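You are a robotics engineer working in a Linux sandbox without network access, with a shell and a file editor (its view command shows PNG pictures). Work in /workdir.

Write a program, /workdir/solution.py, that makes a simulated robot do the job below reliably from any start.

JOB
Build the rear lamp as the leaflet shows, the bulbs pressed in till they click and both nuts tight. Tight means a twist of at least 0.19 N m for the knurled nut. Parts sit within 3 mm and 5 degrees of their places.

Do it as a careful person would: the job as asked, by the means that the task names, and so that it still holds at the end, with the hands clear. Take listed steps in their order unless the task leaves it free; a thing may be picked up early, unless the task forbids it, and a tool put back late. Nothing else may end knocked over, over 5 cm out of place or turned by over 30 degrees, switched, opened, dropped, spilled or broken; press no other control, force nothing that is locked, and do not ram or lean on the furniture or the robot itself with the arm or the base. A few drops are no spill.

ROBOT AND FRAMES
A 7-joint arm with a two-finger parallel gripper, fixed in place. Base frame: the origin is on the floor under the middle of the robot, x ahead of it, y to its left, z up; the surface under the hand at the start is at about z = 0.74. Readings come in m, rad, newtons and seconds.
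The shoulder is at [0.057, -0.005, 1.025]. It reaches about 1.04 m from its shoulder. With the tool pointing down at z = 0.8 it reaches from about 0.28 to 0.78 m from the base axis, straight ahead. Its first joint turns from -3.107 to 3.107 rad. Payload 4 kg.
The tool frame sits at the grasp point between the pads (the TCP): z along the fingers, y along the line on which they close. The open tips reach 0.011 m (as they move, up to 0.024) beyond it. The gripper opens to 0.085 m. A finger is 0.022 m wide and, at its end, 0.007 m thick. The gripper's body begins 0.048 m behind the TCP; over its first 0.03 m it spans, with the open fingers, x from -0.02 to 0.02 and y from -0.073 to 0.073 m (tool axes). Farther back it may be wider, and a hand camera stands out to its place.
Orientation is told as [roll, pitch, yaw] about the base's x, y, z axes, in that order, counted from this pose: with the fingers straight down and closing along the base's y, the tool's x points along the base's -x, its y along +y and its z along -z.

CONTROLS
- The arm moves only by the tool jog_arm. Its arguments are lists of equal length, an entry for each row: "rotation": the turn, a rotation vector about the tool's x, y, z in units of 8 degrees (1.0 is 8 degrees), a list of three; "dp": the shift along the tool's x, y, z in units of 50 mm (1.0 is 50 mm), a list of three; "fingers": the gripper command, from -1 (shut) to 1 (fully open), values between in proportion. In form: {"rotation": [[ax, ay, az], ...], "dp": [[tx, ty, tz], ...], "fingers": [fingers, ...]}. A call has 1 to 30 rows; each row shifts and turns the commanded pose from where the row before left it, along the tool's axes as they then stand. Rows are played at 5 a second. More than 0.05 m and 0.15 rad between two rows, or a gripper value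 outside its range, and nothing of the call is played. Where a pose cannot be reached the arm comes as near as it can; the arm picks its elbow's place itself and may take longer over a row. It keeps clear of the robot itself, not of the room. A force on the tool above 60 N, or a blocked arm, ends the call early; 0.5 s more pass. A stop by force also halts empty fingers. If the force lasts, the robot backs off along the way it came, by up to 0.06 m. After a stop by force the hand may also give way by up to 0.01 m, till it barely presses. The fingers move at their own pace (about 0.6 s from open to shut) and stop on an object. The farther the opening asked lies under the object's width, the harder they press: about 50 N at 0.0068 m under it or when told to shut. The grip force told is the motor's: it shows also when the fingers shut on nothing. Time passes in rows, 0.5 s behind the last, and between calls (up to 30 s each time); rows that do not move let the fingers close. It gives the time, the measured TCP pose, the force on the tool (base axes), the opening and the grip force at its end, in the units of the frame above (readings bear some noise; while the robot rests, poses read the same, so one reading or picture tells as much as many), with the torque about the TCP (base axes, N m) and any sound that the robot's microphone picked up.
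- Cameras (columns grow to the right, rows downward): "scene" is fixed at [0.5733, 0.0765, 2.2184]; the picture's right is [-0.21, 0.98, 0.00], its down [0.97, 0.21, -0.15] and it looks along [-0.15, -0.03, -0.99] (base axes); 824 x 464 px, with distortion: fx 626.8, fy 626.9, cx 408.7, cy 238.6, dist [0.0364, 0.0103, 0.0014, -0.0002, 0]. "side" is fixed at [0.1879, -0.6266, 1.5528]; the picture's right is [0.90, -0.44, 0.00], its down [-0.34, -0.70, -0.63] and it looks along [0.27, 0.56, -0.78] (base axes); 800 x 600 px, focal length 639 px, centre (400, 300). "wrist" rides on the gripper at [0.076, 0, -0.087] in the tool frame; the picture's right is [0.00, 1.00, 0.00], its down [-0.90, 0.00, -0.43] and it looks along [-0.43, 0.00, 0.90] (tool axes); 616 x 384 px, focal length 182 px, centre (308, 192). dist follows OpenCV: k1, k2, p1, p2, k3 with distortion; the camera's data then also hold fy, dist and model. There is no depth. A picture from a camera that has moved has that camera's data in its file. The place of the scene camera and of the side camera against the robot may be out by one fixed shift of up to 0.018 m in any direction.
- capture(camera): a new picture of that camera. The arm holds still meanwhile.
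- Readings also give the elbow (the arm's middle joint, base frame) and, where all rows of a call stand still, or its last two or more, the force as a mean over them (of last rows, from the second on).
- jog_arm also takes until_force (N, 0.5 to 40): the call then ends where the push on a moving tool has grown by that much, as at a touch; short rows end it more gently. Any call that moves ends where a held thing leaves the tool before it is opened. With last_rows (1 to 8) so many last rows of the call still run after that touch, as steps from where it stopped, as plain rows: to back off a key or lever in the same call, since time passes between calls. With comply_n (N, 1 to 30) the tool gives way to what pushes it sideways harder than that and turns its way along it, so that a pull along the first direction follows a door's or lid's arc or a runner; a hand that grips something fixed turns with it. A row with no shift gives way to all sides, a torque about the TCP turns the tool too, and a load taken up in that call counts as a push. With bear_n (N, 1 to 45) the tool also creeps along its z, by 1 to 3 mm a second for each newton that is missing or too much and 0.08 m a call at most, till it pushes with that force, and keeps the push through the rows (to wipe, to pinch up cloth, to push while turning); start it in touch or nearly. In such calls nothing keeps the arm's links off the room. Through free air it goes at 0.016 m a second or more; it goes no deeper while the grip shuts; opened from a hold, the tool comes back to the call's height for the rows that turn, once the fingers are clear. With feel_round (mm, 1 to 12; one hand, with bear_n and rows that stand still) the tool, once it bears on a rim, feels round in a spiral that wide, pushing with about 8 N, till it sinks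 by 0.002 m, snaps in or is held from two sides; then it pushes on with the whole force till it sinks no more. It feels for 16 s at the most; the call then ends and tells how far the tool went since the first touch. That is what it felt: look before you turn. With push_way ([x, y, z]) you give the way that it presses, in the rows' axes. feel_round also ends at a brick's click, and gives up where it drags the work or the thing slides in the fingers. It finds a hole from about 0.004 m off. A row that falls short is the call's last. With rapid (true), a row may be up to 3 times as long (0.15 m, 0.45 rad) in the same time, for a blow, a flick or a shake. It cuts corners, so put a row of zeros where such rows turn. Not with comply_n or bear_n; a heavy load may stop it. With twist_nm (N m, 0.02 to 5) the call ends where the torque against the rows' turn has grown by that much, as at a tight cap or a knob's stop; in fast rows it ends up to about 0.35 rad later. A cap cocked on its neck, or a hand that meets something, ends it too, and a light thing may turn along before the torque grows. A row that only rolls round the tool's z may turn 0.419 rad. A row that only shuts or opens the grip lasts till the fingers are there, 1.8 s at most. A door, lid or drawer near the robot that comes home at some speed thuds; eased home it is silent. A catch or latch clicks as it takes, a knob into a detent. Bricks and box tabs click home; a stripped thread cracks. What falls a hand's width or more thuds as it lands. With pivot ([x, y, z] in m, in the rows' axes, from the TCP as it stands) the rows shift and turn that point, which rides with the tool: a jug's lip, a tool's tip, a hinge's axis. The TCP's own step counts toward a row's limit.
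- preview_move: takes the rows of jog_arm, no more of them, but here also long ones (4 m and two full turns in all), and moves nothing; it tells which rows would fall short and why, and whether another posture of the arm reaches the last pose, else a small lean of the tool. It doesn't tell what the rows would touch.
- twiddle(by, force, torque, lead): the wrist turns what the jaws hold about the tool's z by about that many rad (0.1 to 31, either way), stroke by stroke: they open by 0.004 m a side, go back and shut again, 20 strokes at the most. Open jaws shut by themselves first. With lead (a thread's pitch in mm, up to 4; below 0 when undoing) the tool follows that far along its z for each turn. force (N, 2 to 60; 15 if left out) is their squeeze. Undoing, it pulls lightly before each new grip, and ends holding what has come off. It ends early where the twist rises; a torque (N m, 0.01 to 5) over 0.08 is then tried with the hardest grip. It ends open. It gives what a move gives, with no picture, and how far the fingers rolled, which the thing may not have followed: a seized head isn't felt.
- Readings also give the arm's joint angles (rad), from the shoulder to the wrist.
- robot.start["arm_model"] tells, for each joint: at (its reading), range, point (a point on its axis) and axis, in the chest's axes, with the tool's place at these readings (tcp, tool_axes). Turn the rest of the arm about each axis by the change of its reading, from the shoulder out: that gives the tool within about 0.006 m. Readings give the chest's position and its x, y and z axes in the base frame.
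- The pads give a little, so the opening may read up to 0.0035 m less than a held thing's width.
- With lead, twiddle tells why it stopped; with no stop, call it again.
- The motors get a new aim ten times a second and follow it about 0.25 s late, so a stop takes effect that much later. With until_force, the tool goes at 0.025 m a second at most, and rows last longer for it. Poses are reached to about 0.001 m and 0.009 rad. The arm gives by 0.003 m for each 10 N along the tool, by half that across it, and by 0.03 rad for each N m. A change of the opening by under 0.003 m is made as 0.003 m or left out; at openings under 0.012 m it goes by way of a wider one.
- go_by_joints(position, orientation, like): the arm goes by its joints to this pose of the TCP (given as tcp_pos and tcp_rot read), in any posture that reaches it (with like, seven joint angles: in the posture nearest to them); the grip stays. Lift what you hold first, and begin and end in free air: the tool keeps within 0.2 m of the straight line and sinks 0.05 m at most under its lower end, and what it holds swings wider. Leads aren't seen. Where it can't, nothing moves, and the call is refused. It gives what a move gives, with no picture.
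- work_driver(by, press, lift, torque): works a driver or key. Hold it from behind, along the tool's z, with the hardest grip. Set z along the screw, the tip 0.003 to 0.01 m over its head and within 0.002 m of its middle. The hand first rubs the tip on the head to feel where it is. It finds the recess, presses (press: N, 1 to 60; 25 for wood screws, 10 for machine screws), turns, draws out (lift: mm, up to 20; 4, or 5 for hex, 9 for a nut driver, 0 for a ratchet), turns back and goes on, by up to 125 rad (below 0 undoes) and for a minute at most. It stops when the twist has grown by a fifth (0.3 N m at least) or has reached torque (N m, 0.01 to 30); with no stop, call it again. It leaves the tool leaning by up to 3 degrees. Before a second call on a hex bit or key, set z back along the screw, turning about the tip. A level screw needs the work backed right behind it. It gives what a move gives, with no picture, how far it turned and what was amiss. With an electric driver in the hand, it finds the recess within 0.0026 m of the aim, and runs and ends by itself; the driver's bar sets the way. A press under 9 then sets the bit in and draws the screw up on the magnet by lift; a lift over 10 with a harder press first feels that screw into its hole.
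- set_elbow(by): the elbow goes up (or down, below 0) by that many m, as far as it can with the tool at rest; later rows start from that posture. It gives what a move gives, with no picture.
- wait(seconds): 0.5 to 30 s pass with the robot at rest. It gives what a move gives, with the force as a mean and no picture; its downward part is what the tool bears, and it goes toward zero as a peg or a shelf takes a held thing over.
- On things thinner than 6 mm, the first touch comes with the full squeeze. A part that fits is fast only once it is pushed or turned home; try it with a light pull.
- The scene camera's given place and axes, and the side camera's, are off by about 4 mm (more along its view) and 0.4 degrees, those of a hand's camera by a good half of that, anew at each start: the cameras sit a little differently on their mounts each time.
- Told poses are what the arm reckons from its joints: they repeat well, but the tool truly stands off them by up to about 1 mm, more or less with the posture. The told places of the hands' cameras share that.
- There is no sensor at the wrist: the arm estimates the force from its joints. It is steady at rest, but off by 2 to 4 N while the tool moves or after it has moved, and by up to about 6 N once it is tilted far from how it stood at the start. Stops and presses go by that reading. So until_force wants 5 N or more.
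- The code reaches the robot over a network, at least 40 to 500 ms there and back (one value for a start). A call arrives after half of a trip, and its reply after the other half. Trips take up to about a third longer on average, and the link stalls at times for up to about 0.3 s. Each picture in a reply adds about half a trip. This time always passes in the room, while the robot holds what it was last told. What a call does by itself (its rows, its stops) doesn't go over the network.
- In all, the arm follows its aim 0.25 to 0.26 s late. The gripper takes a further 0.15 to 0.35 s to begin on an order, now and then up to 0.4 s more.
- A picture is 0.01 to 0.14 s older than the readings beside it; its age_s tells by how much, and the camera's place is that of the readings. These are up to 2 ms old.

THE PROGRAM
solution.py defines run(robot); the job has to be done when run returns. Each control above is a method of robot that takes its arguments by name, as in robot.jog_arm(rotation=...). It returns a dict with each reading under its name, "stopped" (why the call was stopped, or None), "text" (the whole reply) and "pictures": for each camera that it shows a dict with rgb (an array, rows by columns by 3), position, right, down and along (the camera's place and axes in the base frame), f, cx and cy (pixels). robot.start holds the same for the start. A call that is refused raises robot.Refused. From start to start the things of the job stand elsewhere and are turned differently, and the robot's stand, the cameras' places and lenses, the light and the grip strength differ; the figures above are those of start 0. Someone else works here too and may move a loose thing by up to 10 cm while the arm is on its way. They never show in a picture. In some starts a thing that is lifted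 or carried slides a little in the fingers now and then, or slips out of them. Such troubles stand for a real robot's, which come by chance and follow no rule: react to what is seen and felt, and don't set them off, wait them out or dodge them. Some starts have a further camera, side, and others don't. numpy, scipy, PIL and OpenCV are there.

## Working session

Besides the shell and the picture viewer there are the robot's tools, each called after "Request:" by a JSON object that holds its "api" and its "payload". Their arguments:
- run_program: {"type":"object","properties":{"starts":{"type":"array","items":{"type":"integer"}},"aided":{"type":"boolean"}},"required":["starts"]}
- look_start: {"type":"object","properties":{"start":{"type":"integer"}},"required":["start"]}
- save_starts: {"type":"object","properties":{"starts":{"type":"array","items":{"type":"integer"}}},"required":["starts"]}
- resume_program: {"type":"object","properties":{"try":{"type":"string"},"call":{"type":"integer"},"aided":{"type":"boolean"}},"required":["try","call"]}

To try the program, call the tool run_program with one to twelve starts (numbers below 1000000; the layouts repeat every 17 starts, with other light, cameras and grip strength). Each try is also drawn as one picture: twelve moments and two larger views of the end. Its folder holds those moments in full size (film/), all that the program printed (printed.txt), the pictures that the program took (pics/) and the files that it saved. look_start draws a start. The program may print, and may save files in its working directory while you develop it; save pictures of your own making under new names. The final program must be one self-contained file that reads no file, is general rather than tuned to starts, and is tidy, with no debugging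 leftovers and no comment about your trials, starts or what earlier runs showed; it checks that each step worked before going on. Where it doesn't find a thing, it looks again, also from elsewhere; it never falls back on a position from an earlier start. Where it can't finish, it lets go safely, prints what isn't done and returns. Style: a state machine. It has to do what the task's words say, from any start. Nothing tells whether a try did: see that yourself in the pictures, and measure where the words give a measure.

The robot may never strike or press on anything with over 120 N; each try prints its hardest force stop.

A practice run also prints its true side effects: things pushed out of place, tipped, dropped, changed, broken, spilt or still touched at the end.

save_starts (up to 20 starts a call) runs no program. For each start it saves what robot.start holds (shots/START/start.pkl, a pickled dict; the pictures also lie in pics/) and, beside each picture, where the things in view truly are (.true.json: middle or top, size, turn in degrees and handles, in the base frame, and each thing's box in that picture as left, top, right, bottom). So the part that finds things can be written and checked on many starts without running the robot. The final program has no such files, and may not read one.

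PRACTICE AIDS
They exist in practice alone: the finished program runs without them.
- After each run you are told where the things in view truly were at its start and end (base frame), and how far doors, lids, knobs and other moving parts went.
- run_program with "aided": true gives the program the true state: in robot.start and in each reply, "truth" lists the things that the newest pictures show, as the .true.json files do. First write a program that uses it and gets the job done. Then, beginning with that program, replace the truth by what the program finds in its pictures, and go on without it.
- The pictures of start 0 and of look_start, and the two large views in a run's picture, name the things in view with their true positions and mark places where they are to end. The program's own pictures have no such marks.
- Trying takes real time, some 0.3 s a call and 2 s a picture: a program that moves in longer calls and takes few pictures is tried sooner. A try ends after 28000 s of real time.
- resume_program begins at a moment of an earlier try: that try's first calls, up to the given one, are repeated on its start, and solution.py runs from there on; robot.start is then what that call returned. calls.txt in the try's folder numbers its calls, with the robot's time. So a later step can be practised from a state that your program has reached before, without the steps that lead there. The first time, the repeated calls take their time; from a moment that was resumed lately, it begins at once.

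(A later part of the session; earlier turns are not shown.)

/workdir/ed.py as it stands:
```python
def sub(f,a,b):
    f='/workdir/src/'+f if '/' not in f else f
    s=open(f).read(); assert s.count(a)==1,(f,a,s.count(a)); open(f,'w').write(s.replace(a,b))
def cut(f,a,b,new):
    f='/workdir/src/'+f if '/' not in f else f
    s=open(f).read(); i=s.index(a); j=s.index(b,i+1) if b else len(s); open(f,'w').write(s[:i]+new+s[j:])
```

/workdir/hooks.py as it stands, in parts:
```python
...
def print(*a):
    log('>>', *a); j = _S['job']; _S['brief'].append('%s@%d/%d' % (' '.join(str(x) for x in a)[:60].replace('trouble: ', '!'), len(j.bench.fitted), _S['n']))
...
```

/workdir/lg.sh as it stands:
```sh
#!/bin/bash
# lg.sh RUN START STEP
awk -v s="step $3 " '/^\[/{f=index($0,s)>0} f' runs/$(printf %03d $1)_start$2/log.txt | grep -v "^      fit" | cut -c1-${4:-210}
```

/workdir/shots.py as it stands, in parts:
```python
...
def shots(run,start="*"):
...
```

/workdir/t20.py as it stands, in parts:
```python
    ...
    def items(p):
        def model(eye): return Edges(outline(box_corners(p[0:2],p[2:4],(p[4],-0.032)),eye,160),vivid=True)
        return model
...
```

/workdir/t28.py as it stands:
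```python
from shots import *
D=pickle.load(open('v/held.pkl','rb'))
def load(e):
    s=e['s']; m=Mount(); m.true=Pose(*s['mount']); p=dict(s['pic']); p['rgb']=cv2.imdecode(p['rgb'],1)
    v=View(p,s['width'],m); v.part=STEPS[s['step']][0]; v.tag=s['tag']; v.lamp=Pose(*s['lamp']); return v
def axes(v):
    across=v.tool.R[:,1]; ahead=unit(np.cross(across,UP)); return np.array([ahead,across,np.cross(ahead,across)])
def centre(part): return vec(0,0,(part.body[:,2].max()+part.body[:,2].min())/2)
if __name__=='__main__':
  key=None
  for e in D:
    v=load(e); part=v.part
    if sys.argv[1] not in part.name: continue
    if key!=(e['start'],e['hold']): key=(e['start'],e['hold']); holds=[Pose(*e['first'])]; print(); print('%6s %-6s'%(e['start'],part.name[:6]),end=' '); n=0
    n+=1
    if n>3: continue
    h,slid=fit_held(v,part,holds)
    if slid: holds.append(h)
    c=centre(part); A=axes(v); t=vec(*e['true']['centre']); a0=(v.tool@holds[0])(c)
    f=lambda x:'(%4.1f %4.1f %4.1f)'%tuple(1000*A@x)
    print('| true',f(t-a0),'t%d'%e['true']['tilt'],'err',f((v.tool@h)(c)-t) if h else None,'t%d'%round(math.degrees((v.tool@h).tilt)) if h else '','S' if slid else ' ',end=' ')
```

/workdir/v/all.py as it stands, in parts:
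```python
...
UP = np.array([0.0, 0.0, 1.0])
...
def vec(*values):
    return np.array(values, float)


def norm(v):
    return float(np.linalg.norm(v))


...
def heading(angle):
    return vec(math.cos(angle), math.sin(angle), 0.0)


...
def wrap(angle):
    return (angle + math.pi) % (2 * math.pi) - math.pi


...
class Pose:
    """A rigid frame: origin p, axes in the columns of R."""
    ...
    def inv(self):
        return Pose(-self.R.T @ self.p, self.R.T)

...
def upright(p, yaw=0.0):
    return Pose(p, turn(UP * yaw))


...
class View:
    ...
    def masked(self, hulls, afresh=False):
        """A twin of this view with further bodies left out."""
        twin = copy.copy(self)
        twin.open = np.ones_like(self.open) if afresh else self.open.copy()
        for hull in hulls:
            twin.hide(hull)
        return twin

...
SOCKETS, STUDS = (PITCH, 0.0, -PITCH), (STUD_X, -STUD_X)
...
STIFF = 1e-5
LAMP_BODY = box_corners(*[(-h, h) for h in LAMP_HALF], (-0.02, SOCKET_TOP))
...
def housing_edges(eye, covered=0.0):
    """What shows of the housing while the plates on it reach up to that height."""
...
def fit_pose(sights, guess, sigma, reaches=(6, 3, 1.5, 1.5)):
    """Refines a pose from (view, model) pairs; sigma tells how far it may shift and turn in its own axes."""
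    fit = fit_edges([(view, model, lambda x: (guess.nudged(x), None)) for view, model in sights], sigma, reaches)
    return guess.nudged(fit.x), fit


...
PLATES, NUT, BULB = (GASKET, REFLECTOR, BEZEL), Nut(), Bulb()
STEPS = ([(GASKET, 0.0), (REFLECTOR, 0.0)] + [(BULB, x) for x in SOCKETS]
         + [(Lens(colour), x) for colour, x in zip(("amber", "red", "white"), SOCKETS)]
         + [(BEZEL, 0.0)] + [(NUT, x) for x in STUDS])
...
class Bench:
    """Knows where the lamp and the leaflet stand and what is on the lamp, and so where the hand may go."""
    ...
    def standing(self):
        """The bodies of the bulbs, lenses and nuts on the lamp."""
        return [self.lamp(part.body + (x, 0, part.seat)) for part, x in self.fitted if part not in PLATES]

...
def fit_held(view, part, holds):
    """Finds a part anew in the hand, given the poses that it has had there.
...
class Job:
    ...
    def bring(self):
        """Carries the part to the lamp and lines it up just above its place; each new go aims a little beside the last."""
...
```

```bash
cd /workdir && ./lg.sh 28 51 9 170 | grep -v "^\[find\|^\[plan\|^\[take\|^\[insert" | head -140
```

```text
    found nut [ 0.6168 -0.1384  0.7472] tilt 0.00 [([0.616, -0.14, 0.748], 0), ([0.594, -0.25, 0.748], 0)] cpu 1.3
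    grasp 9 cost 0.00 risk 0.00 ease 1.00 pitch 0.00 w 0.026/0.044 rest None plates 0 cpu 0.5
[bring] step 9 call 556 shot 120 t=937 p=[ 0.616 -0.138  0.8  ] q=[ 0.2  1.   1.   1.4 -0.9  1.2 -1.8]
      held [-0.3  0.  21.3] now [0.1 0.  1.1] 0.2  TRUE [-0.5  1.1 -0.2] 0
    lined up [125.3  -0.7  38.9 125.3  29.3  38.8]
      height 38.9 (enough 32.0)
      #563 jog_arm t=952 p=[0.4912, 0.1765, 0.8376] F=[0.8, -0.8, 1.7] T=[0.15, 0.11, -0.03] w=0.0259/18 stop='touch' heard=None 
      height 35.1 (enough 32.0)
[bring] step 9 call 564 shot 121 t=953 p=[0.491 0.176 0.842] q=[ 0.6  0.6  0.3  1.7 -0.2  0.8  0.3]
      held [-0.3  0.  21.3] now [0.  0.  0.9] 0.3  TRUE [ 0.7  1.  -0.6] 0
    lined up [124.7  -1.3  39.2 139.5  24.8  39.1]
      height 39.2 (enough 32.0)
      #573 jog_arm t=966 p=[0.4918, 0.1755, 0.8376] F=[-1.2, -1.0, 2.3] T=[0.28, -0.15, -0.02] w=0.0259/17 stop='touch' heard=None 
      height 35.3 (enough 32.0)
[bring] step 9 call 574 shot 122 t=968 p=[0.492 0.177 0.842] q=[ 0.7  0.6  0.4  1.7 -0.3  0.8 -0.1]
      held [-0.3  0.  21.3] now [0. 0. 1.] 0.0  TRUE [-0.4  0.9 -0.1] 1
    lined up [125.   -0.2  39.2 125.1  29.8  39.3]
      height 39.2 (enough 32.0)
      #580 jog_arm t=977 p=[0.4904, 0.1762, 0.8369] F=[-0.7, -1.6, 0.8] T=[0.25, -0.07, -0.09] w=0.0259/17 stop='touch' heard=None 
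      height 34.5 (enough 32.0)
[bring] step 9 call 581 shot 123 t=978 p=[0.492 0.176 0.842] q=[ 0.6  0.6  0.3  1.7 -0.2  0.8  0.3]
      held [-0.3  0.  21.3] now [0.  0.  0.9] 0.0  TRUE [-0.2  1.2 -0.9] 1
    lined up [125.8  -2.3  38.8 125.9  27.7  38.9]
      height 38.8 (enough 32.0)
      #587 jog_arm t=987 p=[0.4936, 0.177, 0.8376] F=[-2.6, 0.9, -0.1] T=[-0.08, -0.26, 0.13] w=0.0259/16 stop='touch' heard=None 
      height 35.2 (enough 32.0)
[bring] step 9 call 588 shot 124 t=988 p=[0.492 0.178 0.841] q=[ 0.6  0.6  0.3  1.7 -0.2  0.8  0.3]
      held [-0.3  0.  21.3] now [0.  0.  0.9] 0.0  TRUE [-0.1  1.4 -0.5] 1
    lined up [126.1  -0.1  38.8 126.1  29.9  38.8]
      height 38.8 (enough 32.0)
      #594 jog_arm t=997 p=[0.4905, 0.1771, 0.8374] F=[-0.9, 1.1, 0.2] T=[-0.16, -0.04, -0.05] w=0.0259/17 stop='touch' heard=None 
      height 35.1 (enough 32.0)
[bring] step 9 call 595 shot 125 t=998 p=[0.491 0.178 0.841] q=[ 0.6  0.6  0.2  1.7 -0.2  0.8  0.3]
      held [-0.3  0.  21.3] now [0.  0.  0.8] 0.0  TRUE [-0.1  0.3 -0.2] 2
    lined up [124.9  -1.1  38.4 125.   28.9  38.2]
      height 38.4 (enough 32.0)
      #605 jog_arm t=1012 p=[0.4915, 0.176, 0.8375] F=[-0.2, -0.6, 0.2] T=[0.1, -0.03, -0.1] w=0.0259/17 stop='touch' heard=None 
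      height 35.3 (enough 32.0)
[bring] step 9 call 606 shot 126 t=1013 p=[0.492 0.176 0.841] q=[ 0.5  0.6  0.2  1.7 -0.2  0.8  0.3]
      held [-0.3  0.  21.3] now [0.  0.  0.8] 0.3  TRUE [-0.9  1.  -0.5] 2
    lined up [126.5  -2.7  39.1 126.6  27.3  39.1]
      height 39.1 (enough 32.0)
      #613 jog_arm t=1023 p=[0.4925, 0.1777, 0.8375] F=[-0.1, -1.0, 0.8] T=[0.16, -0.08, 0.03] w=0.0259/17 stop='touch' heard=None 
      height 35.2 (enough 32.0)
[bring] step 9 call 614 shot 127 t=1024 p=[0.494 0.178 0.842] q=[ 0.5  0.6  0.2  1.7 -0.2  0.8  0.3]
>> trouble: the nut does not go on from this hold
[recover] step 9 call 614 shot 127 t=1024 p=[0.494 0.178 0.842] q=[ 0.5  0.6  0.2  1.7 -0.2  0.8  0.3]
[lay_down] step 9 call 614 shot 127 t=1024 p=[0.494 0.178 0.842] q=[ 0.5  0.6  0.2  1.7 -0.2  0.8  0.3]
      #616 jog_arm t=1034 p=[0.6169, -0.1375, 0.7688] F=[-0.6, -0.7, -0.8] T=[0.09, -0.15, 0.08] w=0.0259/17 stop='touch' heard=None 
    found nut [ 0.6171 -0.1371  0.7472] tilt 0.00 [([0.616, -0.138, 0.748], 0), ([0.594, -0.25, 0.748], 0)] cpu 0.4
    grasp 9 cost 0.00 risk 0.00 ease 1.00 pitch 0.00 w 0.026/0.044 rest None plates 0 cpu 0.6
[bring] step 9 call 635 shot 131 t=1068 p=[ 0.618 -0.137  0.801] q=[ 0.2  1.   0.9  1.4 -0.8  1.2 -1.8]
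      held [-0.1 -0.  21.8] now [0.1 0.  1.3] 0.3  TRUE [ 0.3  0.3 -0.4] 0
    lined up [125.6  -1.1  38.8 125.6  28.9  38.7]
      height 38.8 (enough 32.0)
      #645 jog_arm t=1088 p=[0.4916, 0.1767, 0.838] F=[-0.1, -1.3, 0.8] T=[0.32, 0.02, -0.02] w=0.0259/17 stop='touch' heard=None 
      height 34.7 (enough 32.0)
[bring] step 9 call 646 shot 132 t=1089 p=[0.491 0.177 0.843] q=[ 0.5  0.6  0.2  1.7 -0.2  0.8  0.3]
      held [-0.1 -0.  21.8] now [0.  0.  1.1] 0.2  TRUE [-0.6  1.  -0.6] 3
    lined up [125.8  -1.8  38.8 125.9  28.2  38.8]
      height 38.8 (enough 32.0)
      #652 jog_arm t=1097 p=[0.4919, 0.1772, 0.8378] F=[0.7, -1.5, 0.9] T=[0.26, -0.01, 0.11] w=0.0259/17 stop='touch' heard=None 
      height 34.7 (enough 32.0)
[bring] step 9 call 653 shot 133 t=1098 p=[0.493 0.176 0.842] q=[ 0.5  0.6  0.2  1.7 -0.2  0.8  0.3]
      held [-0.1 -0.  21.8] now [-0.   0.1  1.3] 0.2 SLID TRUE [-0.2  0.3 -0.2] 3
    lined up [125.4  -0.2  39.2 125.4  29.8  39.2]
      height 39.2 (enough 32.0)
      #660 jog_arm t=1109 p=[0.4903, 0.1756, 0.8355] F=[0.4, -1.4, 0.0] T=[0.31, -0.07, -0.07] w=0.0259/17 stop='touch' heard=None 
      height 32.3 (enough 32.0)
[bring] step 9 call 661 shot 134 t=1110 p=[0.491 0.177 0.843] q=[ 0.5  0.6  0.2  1.7 -0.2  0.8  0.3]
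      held [-0.1 -0.  21.8] now [-0.   0.1  1.3] 0.3  TRUE [ 0.1  1.6 -0.4] 7
    lined up [125.   -2.   39.5 139.9  24.   39.5]
      height 39.5 (enough 32.0)
      #668 jog_arm t=1121 p=[0.493, 0.1763, 0.8373] F=[-1.0, -1.8, 1.1] T=[0.16, -0.07, 0.08] w=0.0259/18 stop='touch' heard=None 
      height 34.0 (enough 32.0)
[bring] step 9 call 669 shot 135 t=1123 p=[0.492 0.176 0.843] q=[ 0.6  0.6  0.3  1.7 -0.3  0.8 -0.1]
      held [-0.1 -0.  21.8] now [-0.   0.1  1.5] 0.3  TRUE [ 0.   1.  -1.1] 8
    lined up [125.6  -0.7  38.8 140.5  25.3  38.8]
      height 38.8 (enough 32.0)
      #677 jog_arm t=1134 p=[0.4912, 0.1759, 0.8361] F=[0.3, -0.2, 1.0] T=[0.03, 0.11, 0.16] w=0.0259/17 stop='touch' heard=None 
      height 32.6 (enough 32.0)
[bring] step 9 call 678 shot 136 t=1136 p=[0.491 0.178 0.843] q=[ 0.6  0.6  0.3  1.7 -0.3  0.8 -0.2]
      held [-0.1 -0.  21.8] now [-0.   0.1  1.6] 0.3  TRUE [ 0.1  1.3 -0.7] 8
    lined up [124.5   0.1  39.3 139.5  26.1  39.3]
      height 39.3 (enough 32.0)
      #686 jog_arm t=1148 p=[0.4896, 0.1753, 0.8308] F=[-1.7, -1.6, 0.4] T=[0.36, -0.33, -0.01] w=0.0259/17 stop='touch' heard=None 
      height 27.3 (enough 32.0)
[run_down] step 9 call 686 shot 137 t=1148 p=[0.49  0.175 0.831] q=[ 0.6  0.6  0.3  1.8 -0.3  0.8 -0.1]
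      #687 twiddle t=1212 p=[0.49, 0.1747, 0.829] F=[-0.9, -0.8, -0.8] T=[0.18, -0.26, 0.02] w=0.0387/0 stop='' heard=None 15.882
      #688 twiddle t=1284 p=[0.4897, 0.1751, 0.8271] F=[-0.9, 1.6, 0.9] T=[-0.1, -0.13, -0.05] w=0.0387/0 stop='' heard=None 15.708
      #689 twiddle t=1313 p=[0.4897, 0.175, 0.8271] F=[-1.5, 1.1, 1.3] T=[-0.11, -0.3, -0.06] w=0.0387/0 stop='' heard=None 3.403
[check] step 9 call 691 shot 137 t=1316 p=[0.49  0.175 0.888] q=[ 0.5  0.5  0.2  1.7 -0.1  0.9 -0.7]
    seen [-0.2  0.2  0.2] 0.001 end_step
    true [[123.9, 0.4, 32.1, 0], [-301.7, -101.2, -23.9, 0]]
```

```bash
cd /workdir && cat t27.py t30.py; ls runs | sed 's/_start.*//' | uniq -c; nproc; free -g
```

```text
from shots import *
D=[]
for run in sys.argv[1:]:
  for d in sorted(glob.glob(f'runs/{int(run):03d}_*')):
    s=int(d.split('start')[1])
    try: S=pickle.load(open(d+'/shots.pkl','rb'))
    except Exception as e: continue
    first=None; k=0
    for i,e in enumerate(S):
        if e['tag'].startswith('take'): first=None
        if e['tag'] in('bring wrist','insert wrist') and e['truth']:
            if first is None: first=e['held']; k+=1
            part=STEPS[e['step']][0]
            T=[t for t in e['truth'] if part.name in t['name']]
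            if not T: continue
            t=min(T,key=lambda t:norm(vec(*t['centre'])-e['pic']['position']))
            D.append(dict(start=f'{run}.{s}',i=i,hold=k,s=e,first=first,true=t))
pickle.dump(D,open('v/held.pkl','wb')); print(len(D))
from t28 import *
key=None; N=0
for e in D:
    part=STEPS[e['s']['step']][0]
    if len(sys.argv)>1 and sys.argv[1] not in part.name: continue
    if key!=(e['start'],e['hold']): key=(e['start'],e['hold']); holds=[Pose(*e['first'])]; n=0
    n+=1
    if n>3: continue
    v=load(e); h,slid=fit_held(v,part,holds); N+=1
    if slid: holds.append(h)
    c=centre(part); A=axes(v); t=vec(*e['true']['centre']); a0=(v.tool@holds[0])(c)
    if norm(t-a0)>0.03: continue
    f=lambda x:'(%4.1f %4.1f %4.1f)'%tuple(1000*A@x)
    err=norm((A@((v.tool@(h or holds[-1]))(c)-t))[[0,2]])
    if slid or not h or err>0.0028: print(e['start'],e['i'],part.name,n,'true',f(t-a0),'t%d'%e['true']['tilt'],'err',f((v.tool@h)(c)-t) if h else None,'t%d'%round(math.degrees((v.tool@h).tilt)) if h else '','S' if slid else ' ','BAD' if err>0.0028 else '')
print(N)
      1 002
      1 003
      1 004
      1 005
      1 006
      1 007
      1 008
      1 009
      1 010
      1 011
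      1 012
      1 013
      1 015
      4 016
      1 017
      1 018
     12 019
     11 020
      1 021
      1 022
      1 023
      1 024
      1 025
      1 026
      1 027
     12 028
2
               total        used        free      shared  buff/cache   available
Mem:               3           0           3           0           0           3
Swap:              0           0           0
```

```bash
cd /workdir && python3 - <<'E'
from shots import *
V=shots(28,51)
v=V[120]
for t in v.truth: print(t)
E
cat runs/028_start51/printed.txt | cut -c1-600 | head -30; ls runs/028_start51
```

```text
{'name': 'lamp gasket', 'centre': [0.491, 0.05, 0.774], 'size': [0.28, 0.058, 0.004], 'yaw': -90.0, 'tilt': 0, 'foot_top_z': [0.772, 0.776]}
{'name': 'lamp reflector', 'centre': [0.491, 0.05, 0.784], 'size': [0.28, 0.058, 0.016], 'yaw': 90.0, 'tilt': 0, 'foot_top_z': [0.776, 0.792]}
{'name': 'amber lens', 'centre': [0.491, 0.112, 0.802], 'size': [0.053, 0.053, 0.032], 'yaw': -83.0, 'tilt': 0, 'foot_top_z': [0.786, 0.818]}
{'name': 'red lens', 'centre': [0.491, 0.05, 0.802], 'size': [0.053, 0.053, 0.032], 'yaw': -154.0, 'tilt': 0, 'foot_top_z': [0.786, 0.818]}
{'name': 'white lens', 'centre': [0.491, -0.012, 0.802], 'size': [0.053, 0.053, 0.032], 'yaw': -171.0, 'tilt': 0, 'foot_top_z': [0.786, 0.818]}
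{'name': 'lamp bezel', 'centre': [0.49, 0.051, 0.792], 'size': [0.28, 0.058, 0.006], 'yaw': 90.0, 'tilt': 0, 'foot_top_z': [0.789, 0.795]}
{'name': 'knurled nut', 'centre': [0.491, 0.176, 0.841], 'size': [0.026, 0.026, 0.017], 'yaw': 118.0, 'tilt': 0, 'foot_top_z': [0.833, 0.85]}
{'name': 'knurled nut', 'centre': [0.594, -0.25, 0.748], 'size': [0.026, 0.026, 0.017], 'yaw': -117.0, 'tilt': 0, 'foot_top_z': [0.74, 0.757]}
{'name': 'leaflet', 'centre': [0.822, -0.022, 0.873], 'size': [0.42, 0.193, 0.265], 'yaw': -76.0, 'tilt': 0, 'foot_top_z': [0.74, 1.005]}
slid@0; slid@1; unseen@2; unseen@2; slid@2; slid@4; slid@4; unseen@7; slid@8; !the nut does not go on from this hold@9/614; slid@9; the lamp is built@11/768
calls.txt
film
film.png
log.txt
pics
printed.txt
shots.pkl
snaps.pkl
solution.py
```

```bash
cd /workdir && cat > t35.py <<'E'
from shots import *
# collects the first picture of each bring with the true lamp
D=[]
for run in (19,20,28):
  for d in sorted(glob.glob(f'runs/{int(run):03d}_*')):
    s=int(d.split('start')[1])
    try: S=pickle.load(open(d+'/shots.pkl','rb'))
    except Exception as e: continue
    lamp=[Pose(*e['lamp']) for e in S if e['lamp']][-1]
    pts={}
    for e in S:
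        for t in e['truth'] or []:
            l=lamp.inv()(t['centre'])
            if 'housing' in t['name']: pts[0.001]=t['centre']; yaw=t['yaw']
            for x in SOCKETS:
                if 'bulb' in t['name'] and norm(l-(x,0,0.019))<0.004 and e['step']>4: pts[x]=t['centre']
            for x in STUDS:
                if 'nut' in t['name'] and norm(l-(x,0,0.0315))<0.004: pts[x]=t['centre']
    if len(pts)<4: print(d,'few',len(pts)); continue
    Y=math.radians(yaw); Y+=math.pi*round((lamp.yaw-Y)/math.pi)
    c=np.mean([vec(*p)-round(x,3)*(x!=0.001)*heading(Y) for x,p in pts.items()],0); c[2]=0.772
    res=[(vec(*p)-round(x,3)*(x!=0.001)*heading(Y)-c)[:2]*1000 for x,p in pts.items()]
    T=upright(c,Y); print(d,yaw,'cal err',((T.inv()(lamp.p))*1000).round(1),round((lamp.yaw-Y)*1000,1),np.abs(res).max().round(1))
    seen=collections.Counter() if 0 else {}
    for i,e in enumerate(S):
        if e['tag']=='bring wrist' and e['truth'] and (S[i-1]['tag']!='bring wrist' or S[i-1]['call']<e['call']-7):
            part=STEPS[e['step']][0]; seen[e['step']]=seen.get(e['step'],0)+1
            if seen[e['step']]>2: continue
            TT=[t for t in e['truth'] if part.name in t['name']]
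            if not TT: continue
            t=min(TT,key=lambda t:norm(vec(*t['centre'])-e['pic']['position']))
            D.append(dict(start=f'{run}.{s}',i=i,s=e,true=t,lamp=(T.p,T.R)))
pickle.dump(D,open('v/bring.pkl','wb')); print(len(D))
E
python3 t35.py; cat t28.py
```

```text
from shots import *
D=pickle.load(open('v/held.pkl','rb'))
def load(e):
    s=e['s']; m=Mount(); m.true=Pose(*s['mount']); p=dict(s['pic']); p['rgb']=cv2.imdecode(p['rgb'],1)
    v=View(p,s['width'],m); v.part=STEPS[s['step']][0]; v.tag=s['tag']; v.lamp=Pose(*s['lamp']); return v
def axes(v):
    across=v.tool.R[:,1]; ahead=unit(np.cross(across,UP)); return np.array([ahead,across,np.cross(ahead,across)])
def centre(part): return vec(0,0,(part.body[:,2].max()+part.body[:,2].min())/2)
if __name__=='__main__':
  key=None
  for e in D:
    v=load(e); part=v.part
    if sys.argv[1] not in part.name: continue
    if key!=(e['start'],e['hold']): key=(e['start'],e['hold']); holds=[Pose(*e['first'])]; print(); print('%6s %-6s'%(e['start'],part.name[:6]),end=' '); n=0
    n+=1
    if n>3: continue
    h,slid=fit_held(v,part,holds)
    if slid: holds.append(h)
    c=centre(part); A=axes(v); t=vec(*e['true']['centre']); a0=(v.tool@holds[0])(c)
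    f=lambda x:'(%4.1f %4.1f %4.1f)'%tuple(1000*A@x)
    print('| true',f(t-a0),'t%d'%e['true']['tilt'],'err',f((v.tool@h)(c)-t) if h else None,'t%d'%round(math.degrees((v.tool@h).tilt)) if h else '','S' if slid else ' ',end=' ')Traceback (most recent call last):
  File "/workdir/t35.py", line 20, in <module>
    Y=math.radians(yaw); Y+=math.pi*round((lamp.yaw-Y)/math.pi)
                   ^^^
NameError: name 'yaw' is not defined
```

```bash
cd /workdir && python3 - <<'E'
from shots import *
V=shots(28,51)
for t in V[8].truth: print(t)
E
cat shots/0/pics/*scene*.true.json | head -c 1500; ls shots/0 shots/0/pics; ls shots
```

```text
{'name': 'lamp gasket', 'centre': [0.5, 0.255, 0.756], 'size': [0.28, 0.058, 0.004], 'yaw': -2.0, 'tilt': 0, 'foot_top_z': [0.754, 0.758]}
{'name': 'lamp reflector', 'centre': [0.499, 0.361, 0.762], 'size': [0.28, 0.058, 0.016], 'yaw': 9.0, 'tilt': 0, 'foot_top_z': [0.754, 0.77]}
{'name': 'amber lens', 'centre': [0.347, -0.193, 0.756], 'size': [0.053, 0.053, 0.032], 'yaw': 124.0, 'tilt': 0, 'foot_top_z': [0.74, 0.772]}
{'name': 'red lens', 'centre': [0.375, -0.397, 0.756], 'size': [0.053, 0.053, 0.032], 'yaw': 115.0, 'tilt': 0, 'foot_top_z': [0.74, 0.772]}
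{'name': 'white lens', 'centre': [0.578, -0.36, 0.756], 'size': [0.053, 0.053, 0.032], 'yaw': -82.0, 'tilt': 0, 'foot_top_z': [0.74, 0.772]}
{'name': 'lamp bezel', 'centre': [0.503, 0.481, 0.757], 'size': [0.28, 0.058, 0.006], 'yaw': 1.0, 'tilt': 0, 'foot_top_z': [0.754, 0.76]}
{'name': 'lamp bulb', 'centre': [0.613, 0.122, 0.749], 'size': [0.018, 0.018, 0.038], 'yaw': -168.0, 'tilt': 85, 'foot_top_z': [0.736, 0.761]}
{'name': 'lamp bulb', 'centre': [0.313, -0.045, 0.749], 'size': [0.018, 0.018, 0.038], 'yaw': 82.0, 'tilt': 85, 'foot_top_z': [0.736, 0.761]}
{'name': 'lamp bulb', 'centre': [0.412, -0.112, 0.749], 'size': [0.018, 0.018, 0.038], 'yaw': 144.0, 'tilt': 85, 'foot_top_z': [0.736, 0.761]}
{'name': 'knurled nut', 'centre': [0.616, -0.14, 0.748], 'size': [0.026, 0.026, 0.017], 'yaw': -62.0, 'tilt': 0, 'foot_top_z': [0.74, 0.757]}
{'name': 'knurled nut', 'centre': [0.594, -0.25, 0.748], 'size': [0.026, 0.026, 0.017], 'yaw': -117.0, 'tilt': 0, 'foot_top_z': [0.74, 0.757]}
{'name': 'leaflet', 'centre': [0.822, -0.022, 0.873], 'size': [0.42, 0.193, 0.265], 'yaw': -76.0, 'tilt': 0, 'foot_top_z': [0.74, 1.005]}
{"time_s": 0.0, "things": [{"name": "lamp gasket", "centre": [0.5, 0.255, 0.756], "size": [0.28, 0.058, 0.004], "yaw": -2.0, "tilt": 0, "foot_top_z": [0.754, 0.758], "box": [462, 255, 512, 378]}, {"name": "lamp reflector", "centre": [0.499, 0.361, 0.762], "size": [0.28, 0.058, 0.016], "yaw": 9.0, "tilt": 0, "foot_top_z": [0.754, 0.77], "box": [518, 264, 547, 389]}, {"name": "amber lens", "centre": [0.347, -0.193, 0.756], "size": [0.053, 0.053, 0.032], "yaw": 124.0, "tilt": 0, "foot_top_z": [0.74, 0.772], "box": [303, 202, 325, 225]}, {"name": "red lens", "centre": [0.375, -0.397, 0.756], "size": [0.053, 0.053, 0.032], "yaw": 115.0, "tilt": 0, "foot_top_z": [0.74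, 0.772], "box": [214, 195, 239, 218]}, {"name": "white lens", "centre": [0.578, -0.36, 0.756], "size": [0.053, 0.053, 0.032], "yaw": -82.0, "tilt": 0, "foot_top_z": [0.74, 0.772], "box": [208, 282, 233, 305]}, {"name": "lamp bezel", "centre": [0.503, 0.481, 0.757], "size": [0.28, 0.058, 0.006], "yaw": 1.0, "tilt": 0, "foot_top_z": [0.754, 0.76], "box": [562, 277, 605, 402]}, {"name": "lamp bulb", "centre": [0.613, 0.122, 0.749], "size": [0.018, 0.018, 0.038], "yaw": -168.0, "tilt": 85, "foot_top_z": [0.736, 0.761], "box": [412, 346, 429, 358]}, {"name": "lamp bulb", "centre": [0.313, -0.045, 0.749], "size": [0.018, 0.018, 0.038], "yaw": 82.0, "tilt": 85, "foot_top_z": [0.736, 0.761], "box": [373, 203, 382, 220]}, {"name": "lamp bulb", "centre": [0.412, -0.112, 0.749], "size": [0.018, 0.018, 0.038], "yaw": 144.0, "tiltshots/0:
pics
start.pkl

shots/0/pics:
000_scene.json
000_scene.png
000_scene.true.json
000_side.json
000_side.png
000_side.true.json
000_wrist.json
000_wrist.png
000_wrist.true.json
0
1
10
11
12
13
14
15
16
17
18
19
2
20
21
22
23
24
25
26
27
28
29
3
30
31
32
33
34
35
36
4
5
6
7
8
9
```

```bash
cd /workdir && python3 - <<'E'
from ed import *
sub('./t35.py',"            if 'housing' in t['name']: pts[0.001]=t['centre']; yaw=t['yaw']\n","")
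sub('./t35.py',"Y=math.radians(yaw); Y+=math.pi*round((lamp.yaw-Y)/math.pi)","yaw=round(math.degrees(lamp.yaw)/5)*5; Y=math.radians(yaw)")
sub('./t35.py',"len(pts)<4","len(pts)<3")
E
python3 t35.py
```

```text
runs/019_start1 135 cal err [-0.6 -0.7 -0.2] -1.8 0.4
runs/019_start10 few 0
runs/019_start11 135 cal err [ 0.1  0.7 -0.3] 1.2 0.4
runs/019_start12 90 cal err [-0.5 -0.1 -0.1] 0.9 0.0
runs/019_start2 135 cal err [ 0.3 -0.5 -0.4] 1.2 0.4
runs/019_start3 135 cal err [ 0.6 -0.3 -0.2] 1.3 0.4
runs/019_start5 135 cal err [ 0.9  0.1 -0. ] -1.1 0.4
runs/019_start7 few 0
runs/019_start8 90 cal err [-0.1 -1.7 -0. ] -2.6 0.0
runs/019_start9 90 cal err [-1.  -0.6 -0.3] -0.9 0.0
runs/020_start10 90 cal err [ 0.2 -0.2 -0.5] 0.5 0.0
runs/020_start12 90 cal err [-0.4 -0.3 -0.1] -2.1 0.0
runs/020_start13 few 0
runs/020_start14 90 cal err [ 1.  -0.4 -0.1] 2.5 0.0
runs/020_start15 135 cal err [-0.2 -0.8 -0.2] 0.0 0.4
runs/020_start16 135 cal err [ 0.3 -0.2  0.2] -3.2 0.5
runs/020_start4 135 cal err [ 0.2 -1.1 -0.2] 0.4 0.4
runs/020_start5 135 cal err [ 1.   0.2 -0. ] 2.4 0.4
runs/020_start6 135 cal err [ 0.7 -0.8 -0. ] 1.2 0.4
runs/020_start7 few 0
runs/020_start8 90 cal err [-0.1 -1.6 -0.1] -0.7 0.0
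runs/028_start51 90 cal err [ 1.1 -1.1 -0.1] 5.6 0.0
runs/028_start52 135 cal err [ 0.4  0.1 -0.3] 5.0 0.4
runs/028_start53 135 cal err [-1.1 -0.8 -0.2] -3.2 0.4
runs/028_start54 135 cal err [-0.3 -1.7 -0.1] -2.9 0.4
runs/028_start58 135 cal err [ 0.3 -0.4 -0.2] -4.1 0.4
runs/028_start59 90 cal err [-0.9 -1.2 -0.1] 1.7 0.0
runs/028_start60 90 cal err [-0.7 -0.2  0. ] -0.6 0.0
runs/028_start61 90 cal err [-1.1 -0.2 -0.3] 0.3 0.0
runs/028_start62 135 cal err [-0.8 -0.1 -0.2] 4.2 0.4
runs/028_start64 90 cal err [ 0.6 -0.7 -0. ] 0.6 0.0
runs/028_start66 135 cal err [-0.2 -1.1 -0.1] 0.3 0.4
runs/028_start67 135 cal err [ 0.7 -0.2 -0.3] -0.0 0.4
342
```

```bash
cd /workdir && cat > t36.py <<'E'
from t28 import *
import os
D=pickle.load(open('v/bring.pkl','rb'))
def variant(b,view,sig,jig=True):
    view = view.masked(b.standing())
    sights = [(view, lambda eye: housing_edges(eye, b.covered))]
    if jig: sights.append((view.masked([b.lamp(LAMP_BODY), *(b.lamp(part.body + UP * part.seat) for part, _ in b.fitted if part in PLATES)]), jig_edges))
    seen, fit = fit_pose(sights, b.lamp, sig, (3, 1.5, 1.5))
    return seen if fit.share > 0.5 and fit.count > 25 else b.lamp
VAR={'none':None,'now':([0.0007,0.0007,0.0002,STIFF,STIFF,0.002],True),'z7':([0.0007,0.0007,0.0007,STIFF,STIFF,0.002],True),
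 'wide':([0.0012,0.0012,0.001,STIFF,STIFF,0.004],True),'tilt':([0.001,0.001,0.0008,0.003,0.003,0.003],True),'nojig':([0.001,0.001,0.0008,STIFF,STIFF,0.003],False)}
R=[]
for e in D:
    v=load(e); part=v.part; s=e['s']; b=Bench(); b.lamp=v.lamp; b.fitted=STEPS[:s['step']]; x=STEPS[s['step']][1]
    h,slid=fit_held(v,part,[Pose(*s['held'])]); h=h or Pose(*s['held'])
    P=v.tool@h; T=Pose(*e['lamp']); c=centre(part); t=vec(*e['true']['centre'])
    if norm(P(c)-t)>0.01: continue
    m=v.masked([P(part.body)]); A=axes(v); row=dict(start=e['start'],i=e['i'],part=part.name.split()[-1],step=s['step'],held=A@(P(c)-t)*1000)
    for k,o in VAR.items():
        L=variant(b,m,*o) if o else b.lamp
        row[k]=A@((P(c)-L((x,0,0)))-(t-T((x,0,0))))*1000; row[k+'yaw']=wrap(L.yaw-T.yaw)*1000
    R.append(row)
pickle.dump(R,open('v/t36.pkl','wb'))
for name in ('gasket','reflector','bulb','lens','bezel','nut'):
    rows=[r for r in R if r['part']==name]; print(name,len(rows))
    for k in ['held']+list(VAR):
        E=np.array([r[k] for r in rows]); Y=np.array([r.get(k+'yaw',0) for r in rows])
        print('   %-6s mean'%k,E.mean(0).round(2),'sd',E.std(0).round(2),'p90 xy %.2f'%np.percentile(np.hypot(E[:,0],E[:,1]),90),'yaw rms %.1f'%np.sqrt((Y**2).mean()))
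E
time python3 t36.py
```

```text
gasket 34
   held   mean [-0.31 -0.23  0.39] sd [0.76 0.75 0.62] p90 xy 1.70 yaw rms 0.0
   none   mean [-0.03  0.07  0.56] sd [0.39 0.4  0.57] p90 xy 0.87 yaw rms 2.4
   now    mean [ 0.11 -0.01  0.52] sd [0.38 0.39 0.57] p90 xy 0.75 yaw rms 2.4
   z7     mean [ 0.11 -0.06  0.33] sd [0.38 0.39 0.62] p90 xy 0.76 yaw rms 2.5
   wide   mean [ 0.12 -0.07  0.24] sd [0.39 0.41 0.66] p90 xy 0.79 yaw rms 2.6
   tilt   mean [ 0.11 -0.07  0.32] sd [0.38 0.4  0.6 ] p90 xy 0.76 yaw rms 2.6
   nojig  mean [-0.01 -0.03  0.46] sd [0.36 0.36 0.56] p90 xy 0.75 yaw rms 2.4
reflector 32
   held   mean [-0.01 -0.01  0.51] sd [1.38 0.76 0.56] p90 xy 2.61 yaw rms 0.0
   none   mean [0.01 0.05 0.67] sd [1.11 0.42 0.55] p90 xy 2.14 yaw rms 2.5
   now    mean [-0.09 -0.03  0.64] sd [0.89 0.37 0.55] p90 xy 1.62 yaw rms 2.5
   z7     mean [-0.08 -0.06  0.52] sd [0.91 0.35 0.64] p90 xy 1.68 yaw rms 2.5
   wide   mean [-0.12 -0.07  0.45] sd [0.86 0.35 0.67] p90 xy 1.53 yaw rms 2.6
   tilt   mean [-0.11 -0.07  0.49] sd [0.87 0.35 0.63] p90 xy 1.56 yaw rms 2.6
   nojig  mean [-0.14 -0.06  0.53] sd [0.85 0.35 0.61] p90 xy 1.57 yaw rms 2.5
bulb 65
   held   mean [-0.45 -0.05  0.1 ] sd [0.78 0.72 0.88] p90 xy 1.55 yaw rms 0.0
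   none   mean [-0.72  0.03  0.26] sd [0.84 0.46 0.84] p90 xy 1.80 yaw rms 2.5
   now    mean [-0.08  0.03  0.33] sd [0.85 0.46 0.85] p90 xy 1.31 yaw rms 2.8
   z7     mean [-0.21  0.04  0.72] sd [0.85 0.47 0.9 ] p90 xy 1.33 yaw rms 2.8
   wide   mean [-0.07 -0.02  0.71] sd [0.93 0.51 0.96] p90 xy 1.39 yaw rms 3.3
   tilt   mean [-0.08 -0.01  0.66] sd [0.91 0.49 0.93] p90 xy 1.38 yaw rms 3.1
   nojig  mean [-0.04  0.04  0.67] sd [0.89 0.4  0.88] p90 xy 1.35 yaw rms 2.7
lens 92
   held   mean [-0.04  0.14  0.06] sd [0.94 0.73 1.48] p90 xy 1.94 yaw rms 0.0
   none   mean [-0.1  -0.11  0.22] sd [0.84 0.4  1.51] p90 xy 1.47 yaw rms 2.4
   now    mean [-0.02 -0.19  0.23] sd [0.88 0.45 1.51] p90 xy 1.58 yaw rms 2.3
   z7     mean [-0.02 -0.19  0.24] sd [0.88 0.45 1.53] p90 xy 1.58 yaw rms 2.3
   wide   mean [-0.04 -0.19  0.26] sd [0.91 0.46 1.53] p90 xy 1.59 yaw rms 2.3
   tilt   mean [-0.03 -0.19  0.25] sd [0.91 0.46 1.53] p90 xy 1.60 yaw rms 2.3
   nojig  mean [-0.1  -0.11  0.22] sd [0.84 0.4  1.51] p90 xy 1.47 yaw rms 2.4
bezel 31
   held   mean [-0.35 -0.26  0.49] sd [0.89 0.67 0.58] p90 xy 1.81 yaw rms 0.0
   none   mean [-0.16  0.06  0.67] sd [0.65 0.43 0.56] p90 xy 1.29 yaw rms 2.5
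   now    mean [-0.05  0.01  0.66] sd [0.66 0.46 0.57] p90 xy 1.29 yaw rms 2.5
   z7     mean [-0.03 -0.01  0.67] sd [0.64 0.46 0.62] p90 xy 1.29 yaw rms 2.4
   wide   mean [-0.01 -0.09  0.66] sd [0.65 0.48 0.66] p90 xy 1.29 yaw rms 2.5
   tilt   mean [-0.02 -0.06  0.67] sd [0.64 0.47 0.61] p90 xy 1.29 yaw rms 2.5
   nojig  mean [-0.16  0.06  0.67] sd [0.65 0.43 0.56] p90 xy 1.29 yaw rms 2.5
nut 56
   held   mean [ 0.2   0.26 -0.39] sd [0.88 0.77 0.84] p90 xy 1.60 yaw rms 0.0
   none   mean [ 0.41  0.11 -0.22] sd [0.68 0.49 0.82] p90 xy 1.46 yaw rms 2.4
   now    mean [ 0.43  0.03 -0.23] sd [0.71 0.4  0.82] p90 xy 1.41 yaw rms 2.3
   z7     mean [ 0.43  0.03 -0.28] sd [0.71 0.4  0.83] p90 xy 1.41 yaw rms 2.3
   wide   mean [ 0.45  0.02 -0.31] sd [0.72 0.4  0.84] p90 xy 1.46 yaw rms 2.3
   tilt   mean [ 0.44  0.03 -0.31] sd [0.72 0.4  0.82] p90 xy 1.45 yaw rms 2.3
   nojig  mean [ 0.43  0.11 -0.22] sd [0.69 0.49 0.82] p90 xy 1.49 yaw rms 2.5
real	1m33.094s
user	1m28.014s
sys	0m3.020s
```

```bash
cd /workdir && python3 - <<'E'
import pickle, numpy as np
R=pickle.load(open('v/t36.pkl','rb'))
for name in ('gasket','reflector','bulb','lens','bezel','nut'):
    E=np.array([r['now'] for r in R if r['part']==name and r['start'][:2]=='28']); print(name,np.sort(E[:,0]).round(1))
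E
for a in "58 5" "66 4"; do set -- $a; ./lg.sh 28 $1 $2 200 | grep -B6 -A8 "refused"; echo; done; ./lg.sh 28 61 4 200 | grep -B6 -A12 "no way"
```

```text
gasket [-0.5 -0.2 -0.1 -0.  -0.   0.1  0.2  0.3  0.3  0.4  0.4  0.4  0.4  0.5
  1.1]
reflector [-1.1 -0.6 -0.5 -0.2 -0.1 -0.1 -0.   0.1  0.2  0.3  0.3  0.4  1.1  1.6]
bulb [-1.5 -1.2 -1.1 -1.  -0.6 -0.6 -0.5 -0.5 -0.4 -0.3 -0.3 -0.2 -0.1 -0.1
 -0.1  0.   0.1  0.6  0.7  0.7  0.9  0.9  1.1  1.2  1.2  1.4]
lens [-1.5 -1.5 -1.2 -1.2 -0.9 -0.8 -0.7 -0.6 -0.6 -0.6 -0.4 -0.4 -0.4 -0.3
 -0.3 -0.2 -0.2 -0.1 -0.1  0.   0.1  0.1  0.2  0.2  0.3  0.4  0.5  0.5
  0.5  0.6  0.7  0.7  1.1  1.2  1.2  1.4  1.6  2.2  2.7]
bezel [-1.2 -0.9 -0.4 -0.2 -0.2 -0.1 -0.1 -0.1 -0.  -0.   0.   0.4  0.5  1.9]
nut [-0.6 -0.4 -0.3 -0.3 -0.3 -0.2 -0.   0.   0.1  0.3  0.3  0.4  0.5  0.5
  0.9  0.9  0.9  1.1  1.2  1.2  1.3  1.3  1.4  1.4  1.4  1.4  1.4  1.6
  1.8]
[find] step 5 call 269 shot 59 t=467 p=[0.426 0.409 0.876] q=[ 1.2  0.8  0.6  1.4 -0.5  1.1  0.4]
>> trouble: go_by_joints was refused: it found no way there; nothing moved
[recover] step 5 call 275 shot 61 t=479 p=[-0.078  0.38   1.12 ] q=[ 0.   0.2 -2.1  1.8  0.3  1.  -0.3]
[find] step 5 call 276 shot 61 t=480 p=[-0.078  0.379  1.163] q=[ 0.   0.2 -2.1  1.7  0.3  1.1 -0.3]
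    found amber lens [0.4968 0.5055 0.7536] tilt 0.00 [([0.497, 0.505, 0.756], 0)] cpu 0.7
[plan] step 5 call 285 shot 65 t=492 p=[0.529 0.406 0.864] q=[ 0.4  1.  -0.8  1.   0.6  1.3 -0.2]
    grasp 0 cost 0.00 risk 0.00 ease 1.00 pitch 0.00 w 0.046/0.070 rest None plates 0 cpu 0.3
[take] step 5 call 285 shot 65 t=492 p=[0.529 0.406 0.864] q=[ 0.4  1.  -0.8  1.   0.6  1.3 -0.2]
      #298 jog_arm t=512 p=[0.4963, 0.5053, 0.8014] F=[0.7, 1.5, -1.5] T=[-0.32, 0.01, 0.04] w=0.0424/0 stop='stopped in row 7: the held thing left the tool; the commanded pose is now the measured one
>> trouble: the part left the fingers

[find] step 4 call 251 shot 55 t=444 p=[0.383 0.454 0.876] q=[ 1.4  0.8  0.8  1.4 -0.6  1.2  0.5]
>> trouble: go_by_joints was refused: it found no way there; nothing moved
[recover] step 4 call 257 shot 57 t=458 p=[-0.078  0.379  1.12 ] q=[ 0.1  0.2 -2.1  1.8  0.3  1.  -0.3]
[find] step 4 call 258 shot 57 t=459 p=[-0.078  0.379  1.165] q=[ 0.1  0.3 -2.1  1.7  0.3  1.1 -0.3]
    found bulb [0.5427 0.4884 0.7485] tilt 1.48 [([0.338, 0.497, 0.791], 0), ([0.542, 0.488, 0.749], 85), ([0.382, 0.453, 0.791], 0)] cpu 1.2
[plan] step 4 call 267 shot 61 t=473 p=[0.579 0.409 0.844] q=[ 0.3  0.9 -0.7  1.4  0.7  0.7 -0.3]
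    grasp 0 cost 0.00 risk 0.00 ease 0.80 pitch 0.79 w 0.018/0.038 rest None plates 0 cpu 0.1
[take] step 4 call 267 shot 61 t=473 p=[0.579 0.409 0.844] q=[ 0.3  0.9 -0.7  1.4  0.7  0.7 -0.3]
[bring] step 4 call 278 shot 63 t=491 p=[0.538 0.468 0.798] q=[ 0.1  1.1 -0.8  1.7  1.   0.   0. ]
      held [ 0.2  0.  28.2] now [ 0.5 -0.2  0.4] 0.7  TRUE [ 0.5 -0.4  0.4] 2

[find] step 4 call 225 shot 51 t=350 p=[0.539 0.349 0.876] q=[ 0.7  0.8  0.2  1.2 -0.2  1.2  0.1]
    found bulb [0.486  0.2128 0.7487] tilt 1.48 [([0.475, 0.225, 0.752], 109), ([0.54, 0.35, 0.791], 0), ([0.54, 0.412, 0.791], 0)] cpu 2.9
[plan] step 4 call 242 shot 59 t=375 p=[0.448 0.173 0.863] q=[ 0.5  0.5  0.2  1.9 -0.1  0.8  0.1]
>> trouble: no way to take the bulb
[recover] step 4 call 242 shot 59 t=375 p=[0.448 0.173 0.863] q=[ 0.5  0.5  0.2  1.9 -0.1  0.8  0.1]
[find] step 4 call 243 shot 59 t=377 p=[0.448 0.174 0.914] q=[ 0.5  0.4  0.2  1.8 -0.1  0.9  0.1]
      fallen near [0.4734 0.2267 0.7471] -> [0.4752 0.2239 0.7526] [-0.7381  0.5886 -0.3297] [([0.475, 0.225, 0.752], 109), ([0.54, 0.35, 0.791], 0), ([0.54, 0.412, 0.791], 0)] cpu 2.1
    found bulb [0.4752 0.2239 0.7526] tilt 1.91 [([0.475, 0.225, 0.752], 109), ([0.54, 0.35, 0.791], 0), ([0.54, 0.412, 0.791], 0)] cpu 2.5
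[plan] step 4 call 249 shot 61 t=382 p=[0.467 0.12  0.864] q=[ 0.4  0.5  0.2  1.9 -0.1  0.8  0.3]
    grasp 1 cost 0.30 risk 1.32 ease 0.10 pitch 1.04 w 0.018/0.028 rest None plates 0 cpu 0.1
[take] step 4 call 249 shot 61 t=382 p=[0.467 0.12  0.864] q=[ 0.4  0.5  0.2  1.9 -0.1  0.8  0.3]
[bring] step 4 call 262 shot 63 t=403 p=[0.456 0.239 0.794] q=[ 1.8  1.4  1.1  1.9 -0.1  0.6 -1.7]
      held [ 1.3 -0.  25.1] now [0.1 0.1 0.3] 0.6  TRUE [-0.   0.8  0. ] 1
      held [ 1.3 -0.  25.1] now [0.1 0.  0.1] 0.3  TRUE [0.1 1.1 0. ] 1
    lined up [-62.5   1.   17.  -74.7 -26.4  17.1]
[insert] step 4 call 270 shot 65 t=416 p=[0.524 0.296 0.825] q=[1.2 0.9 0.3 1.7 0.9 0.8 0.9]
```

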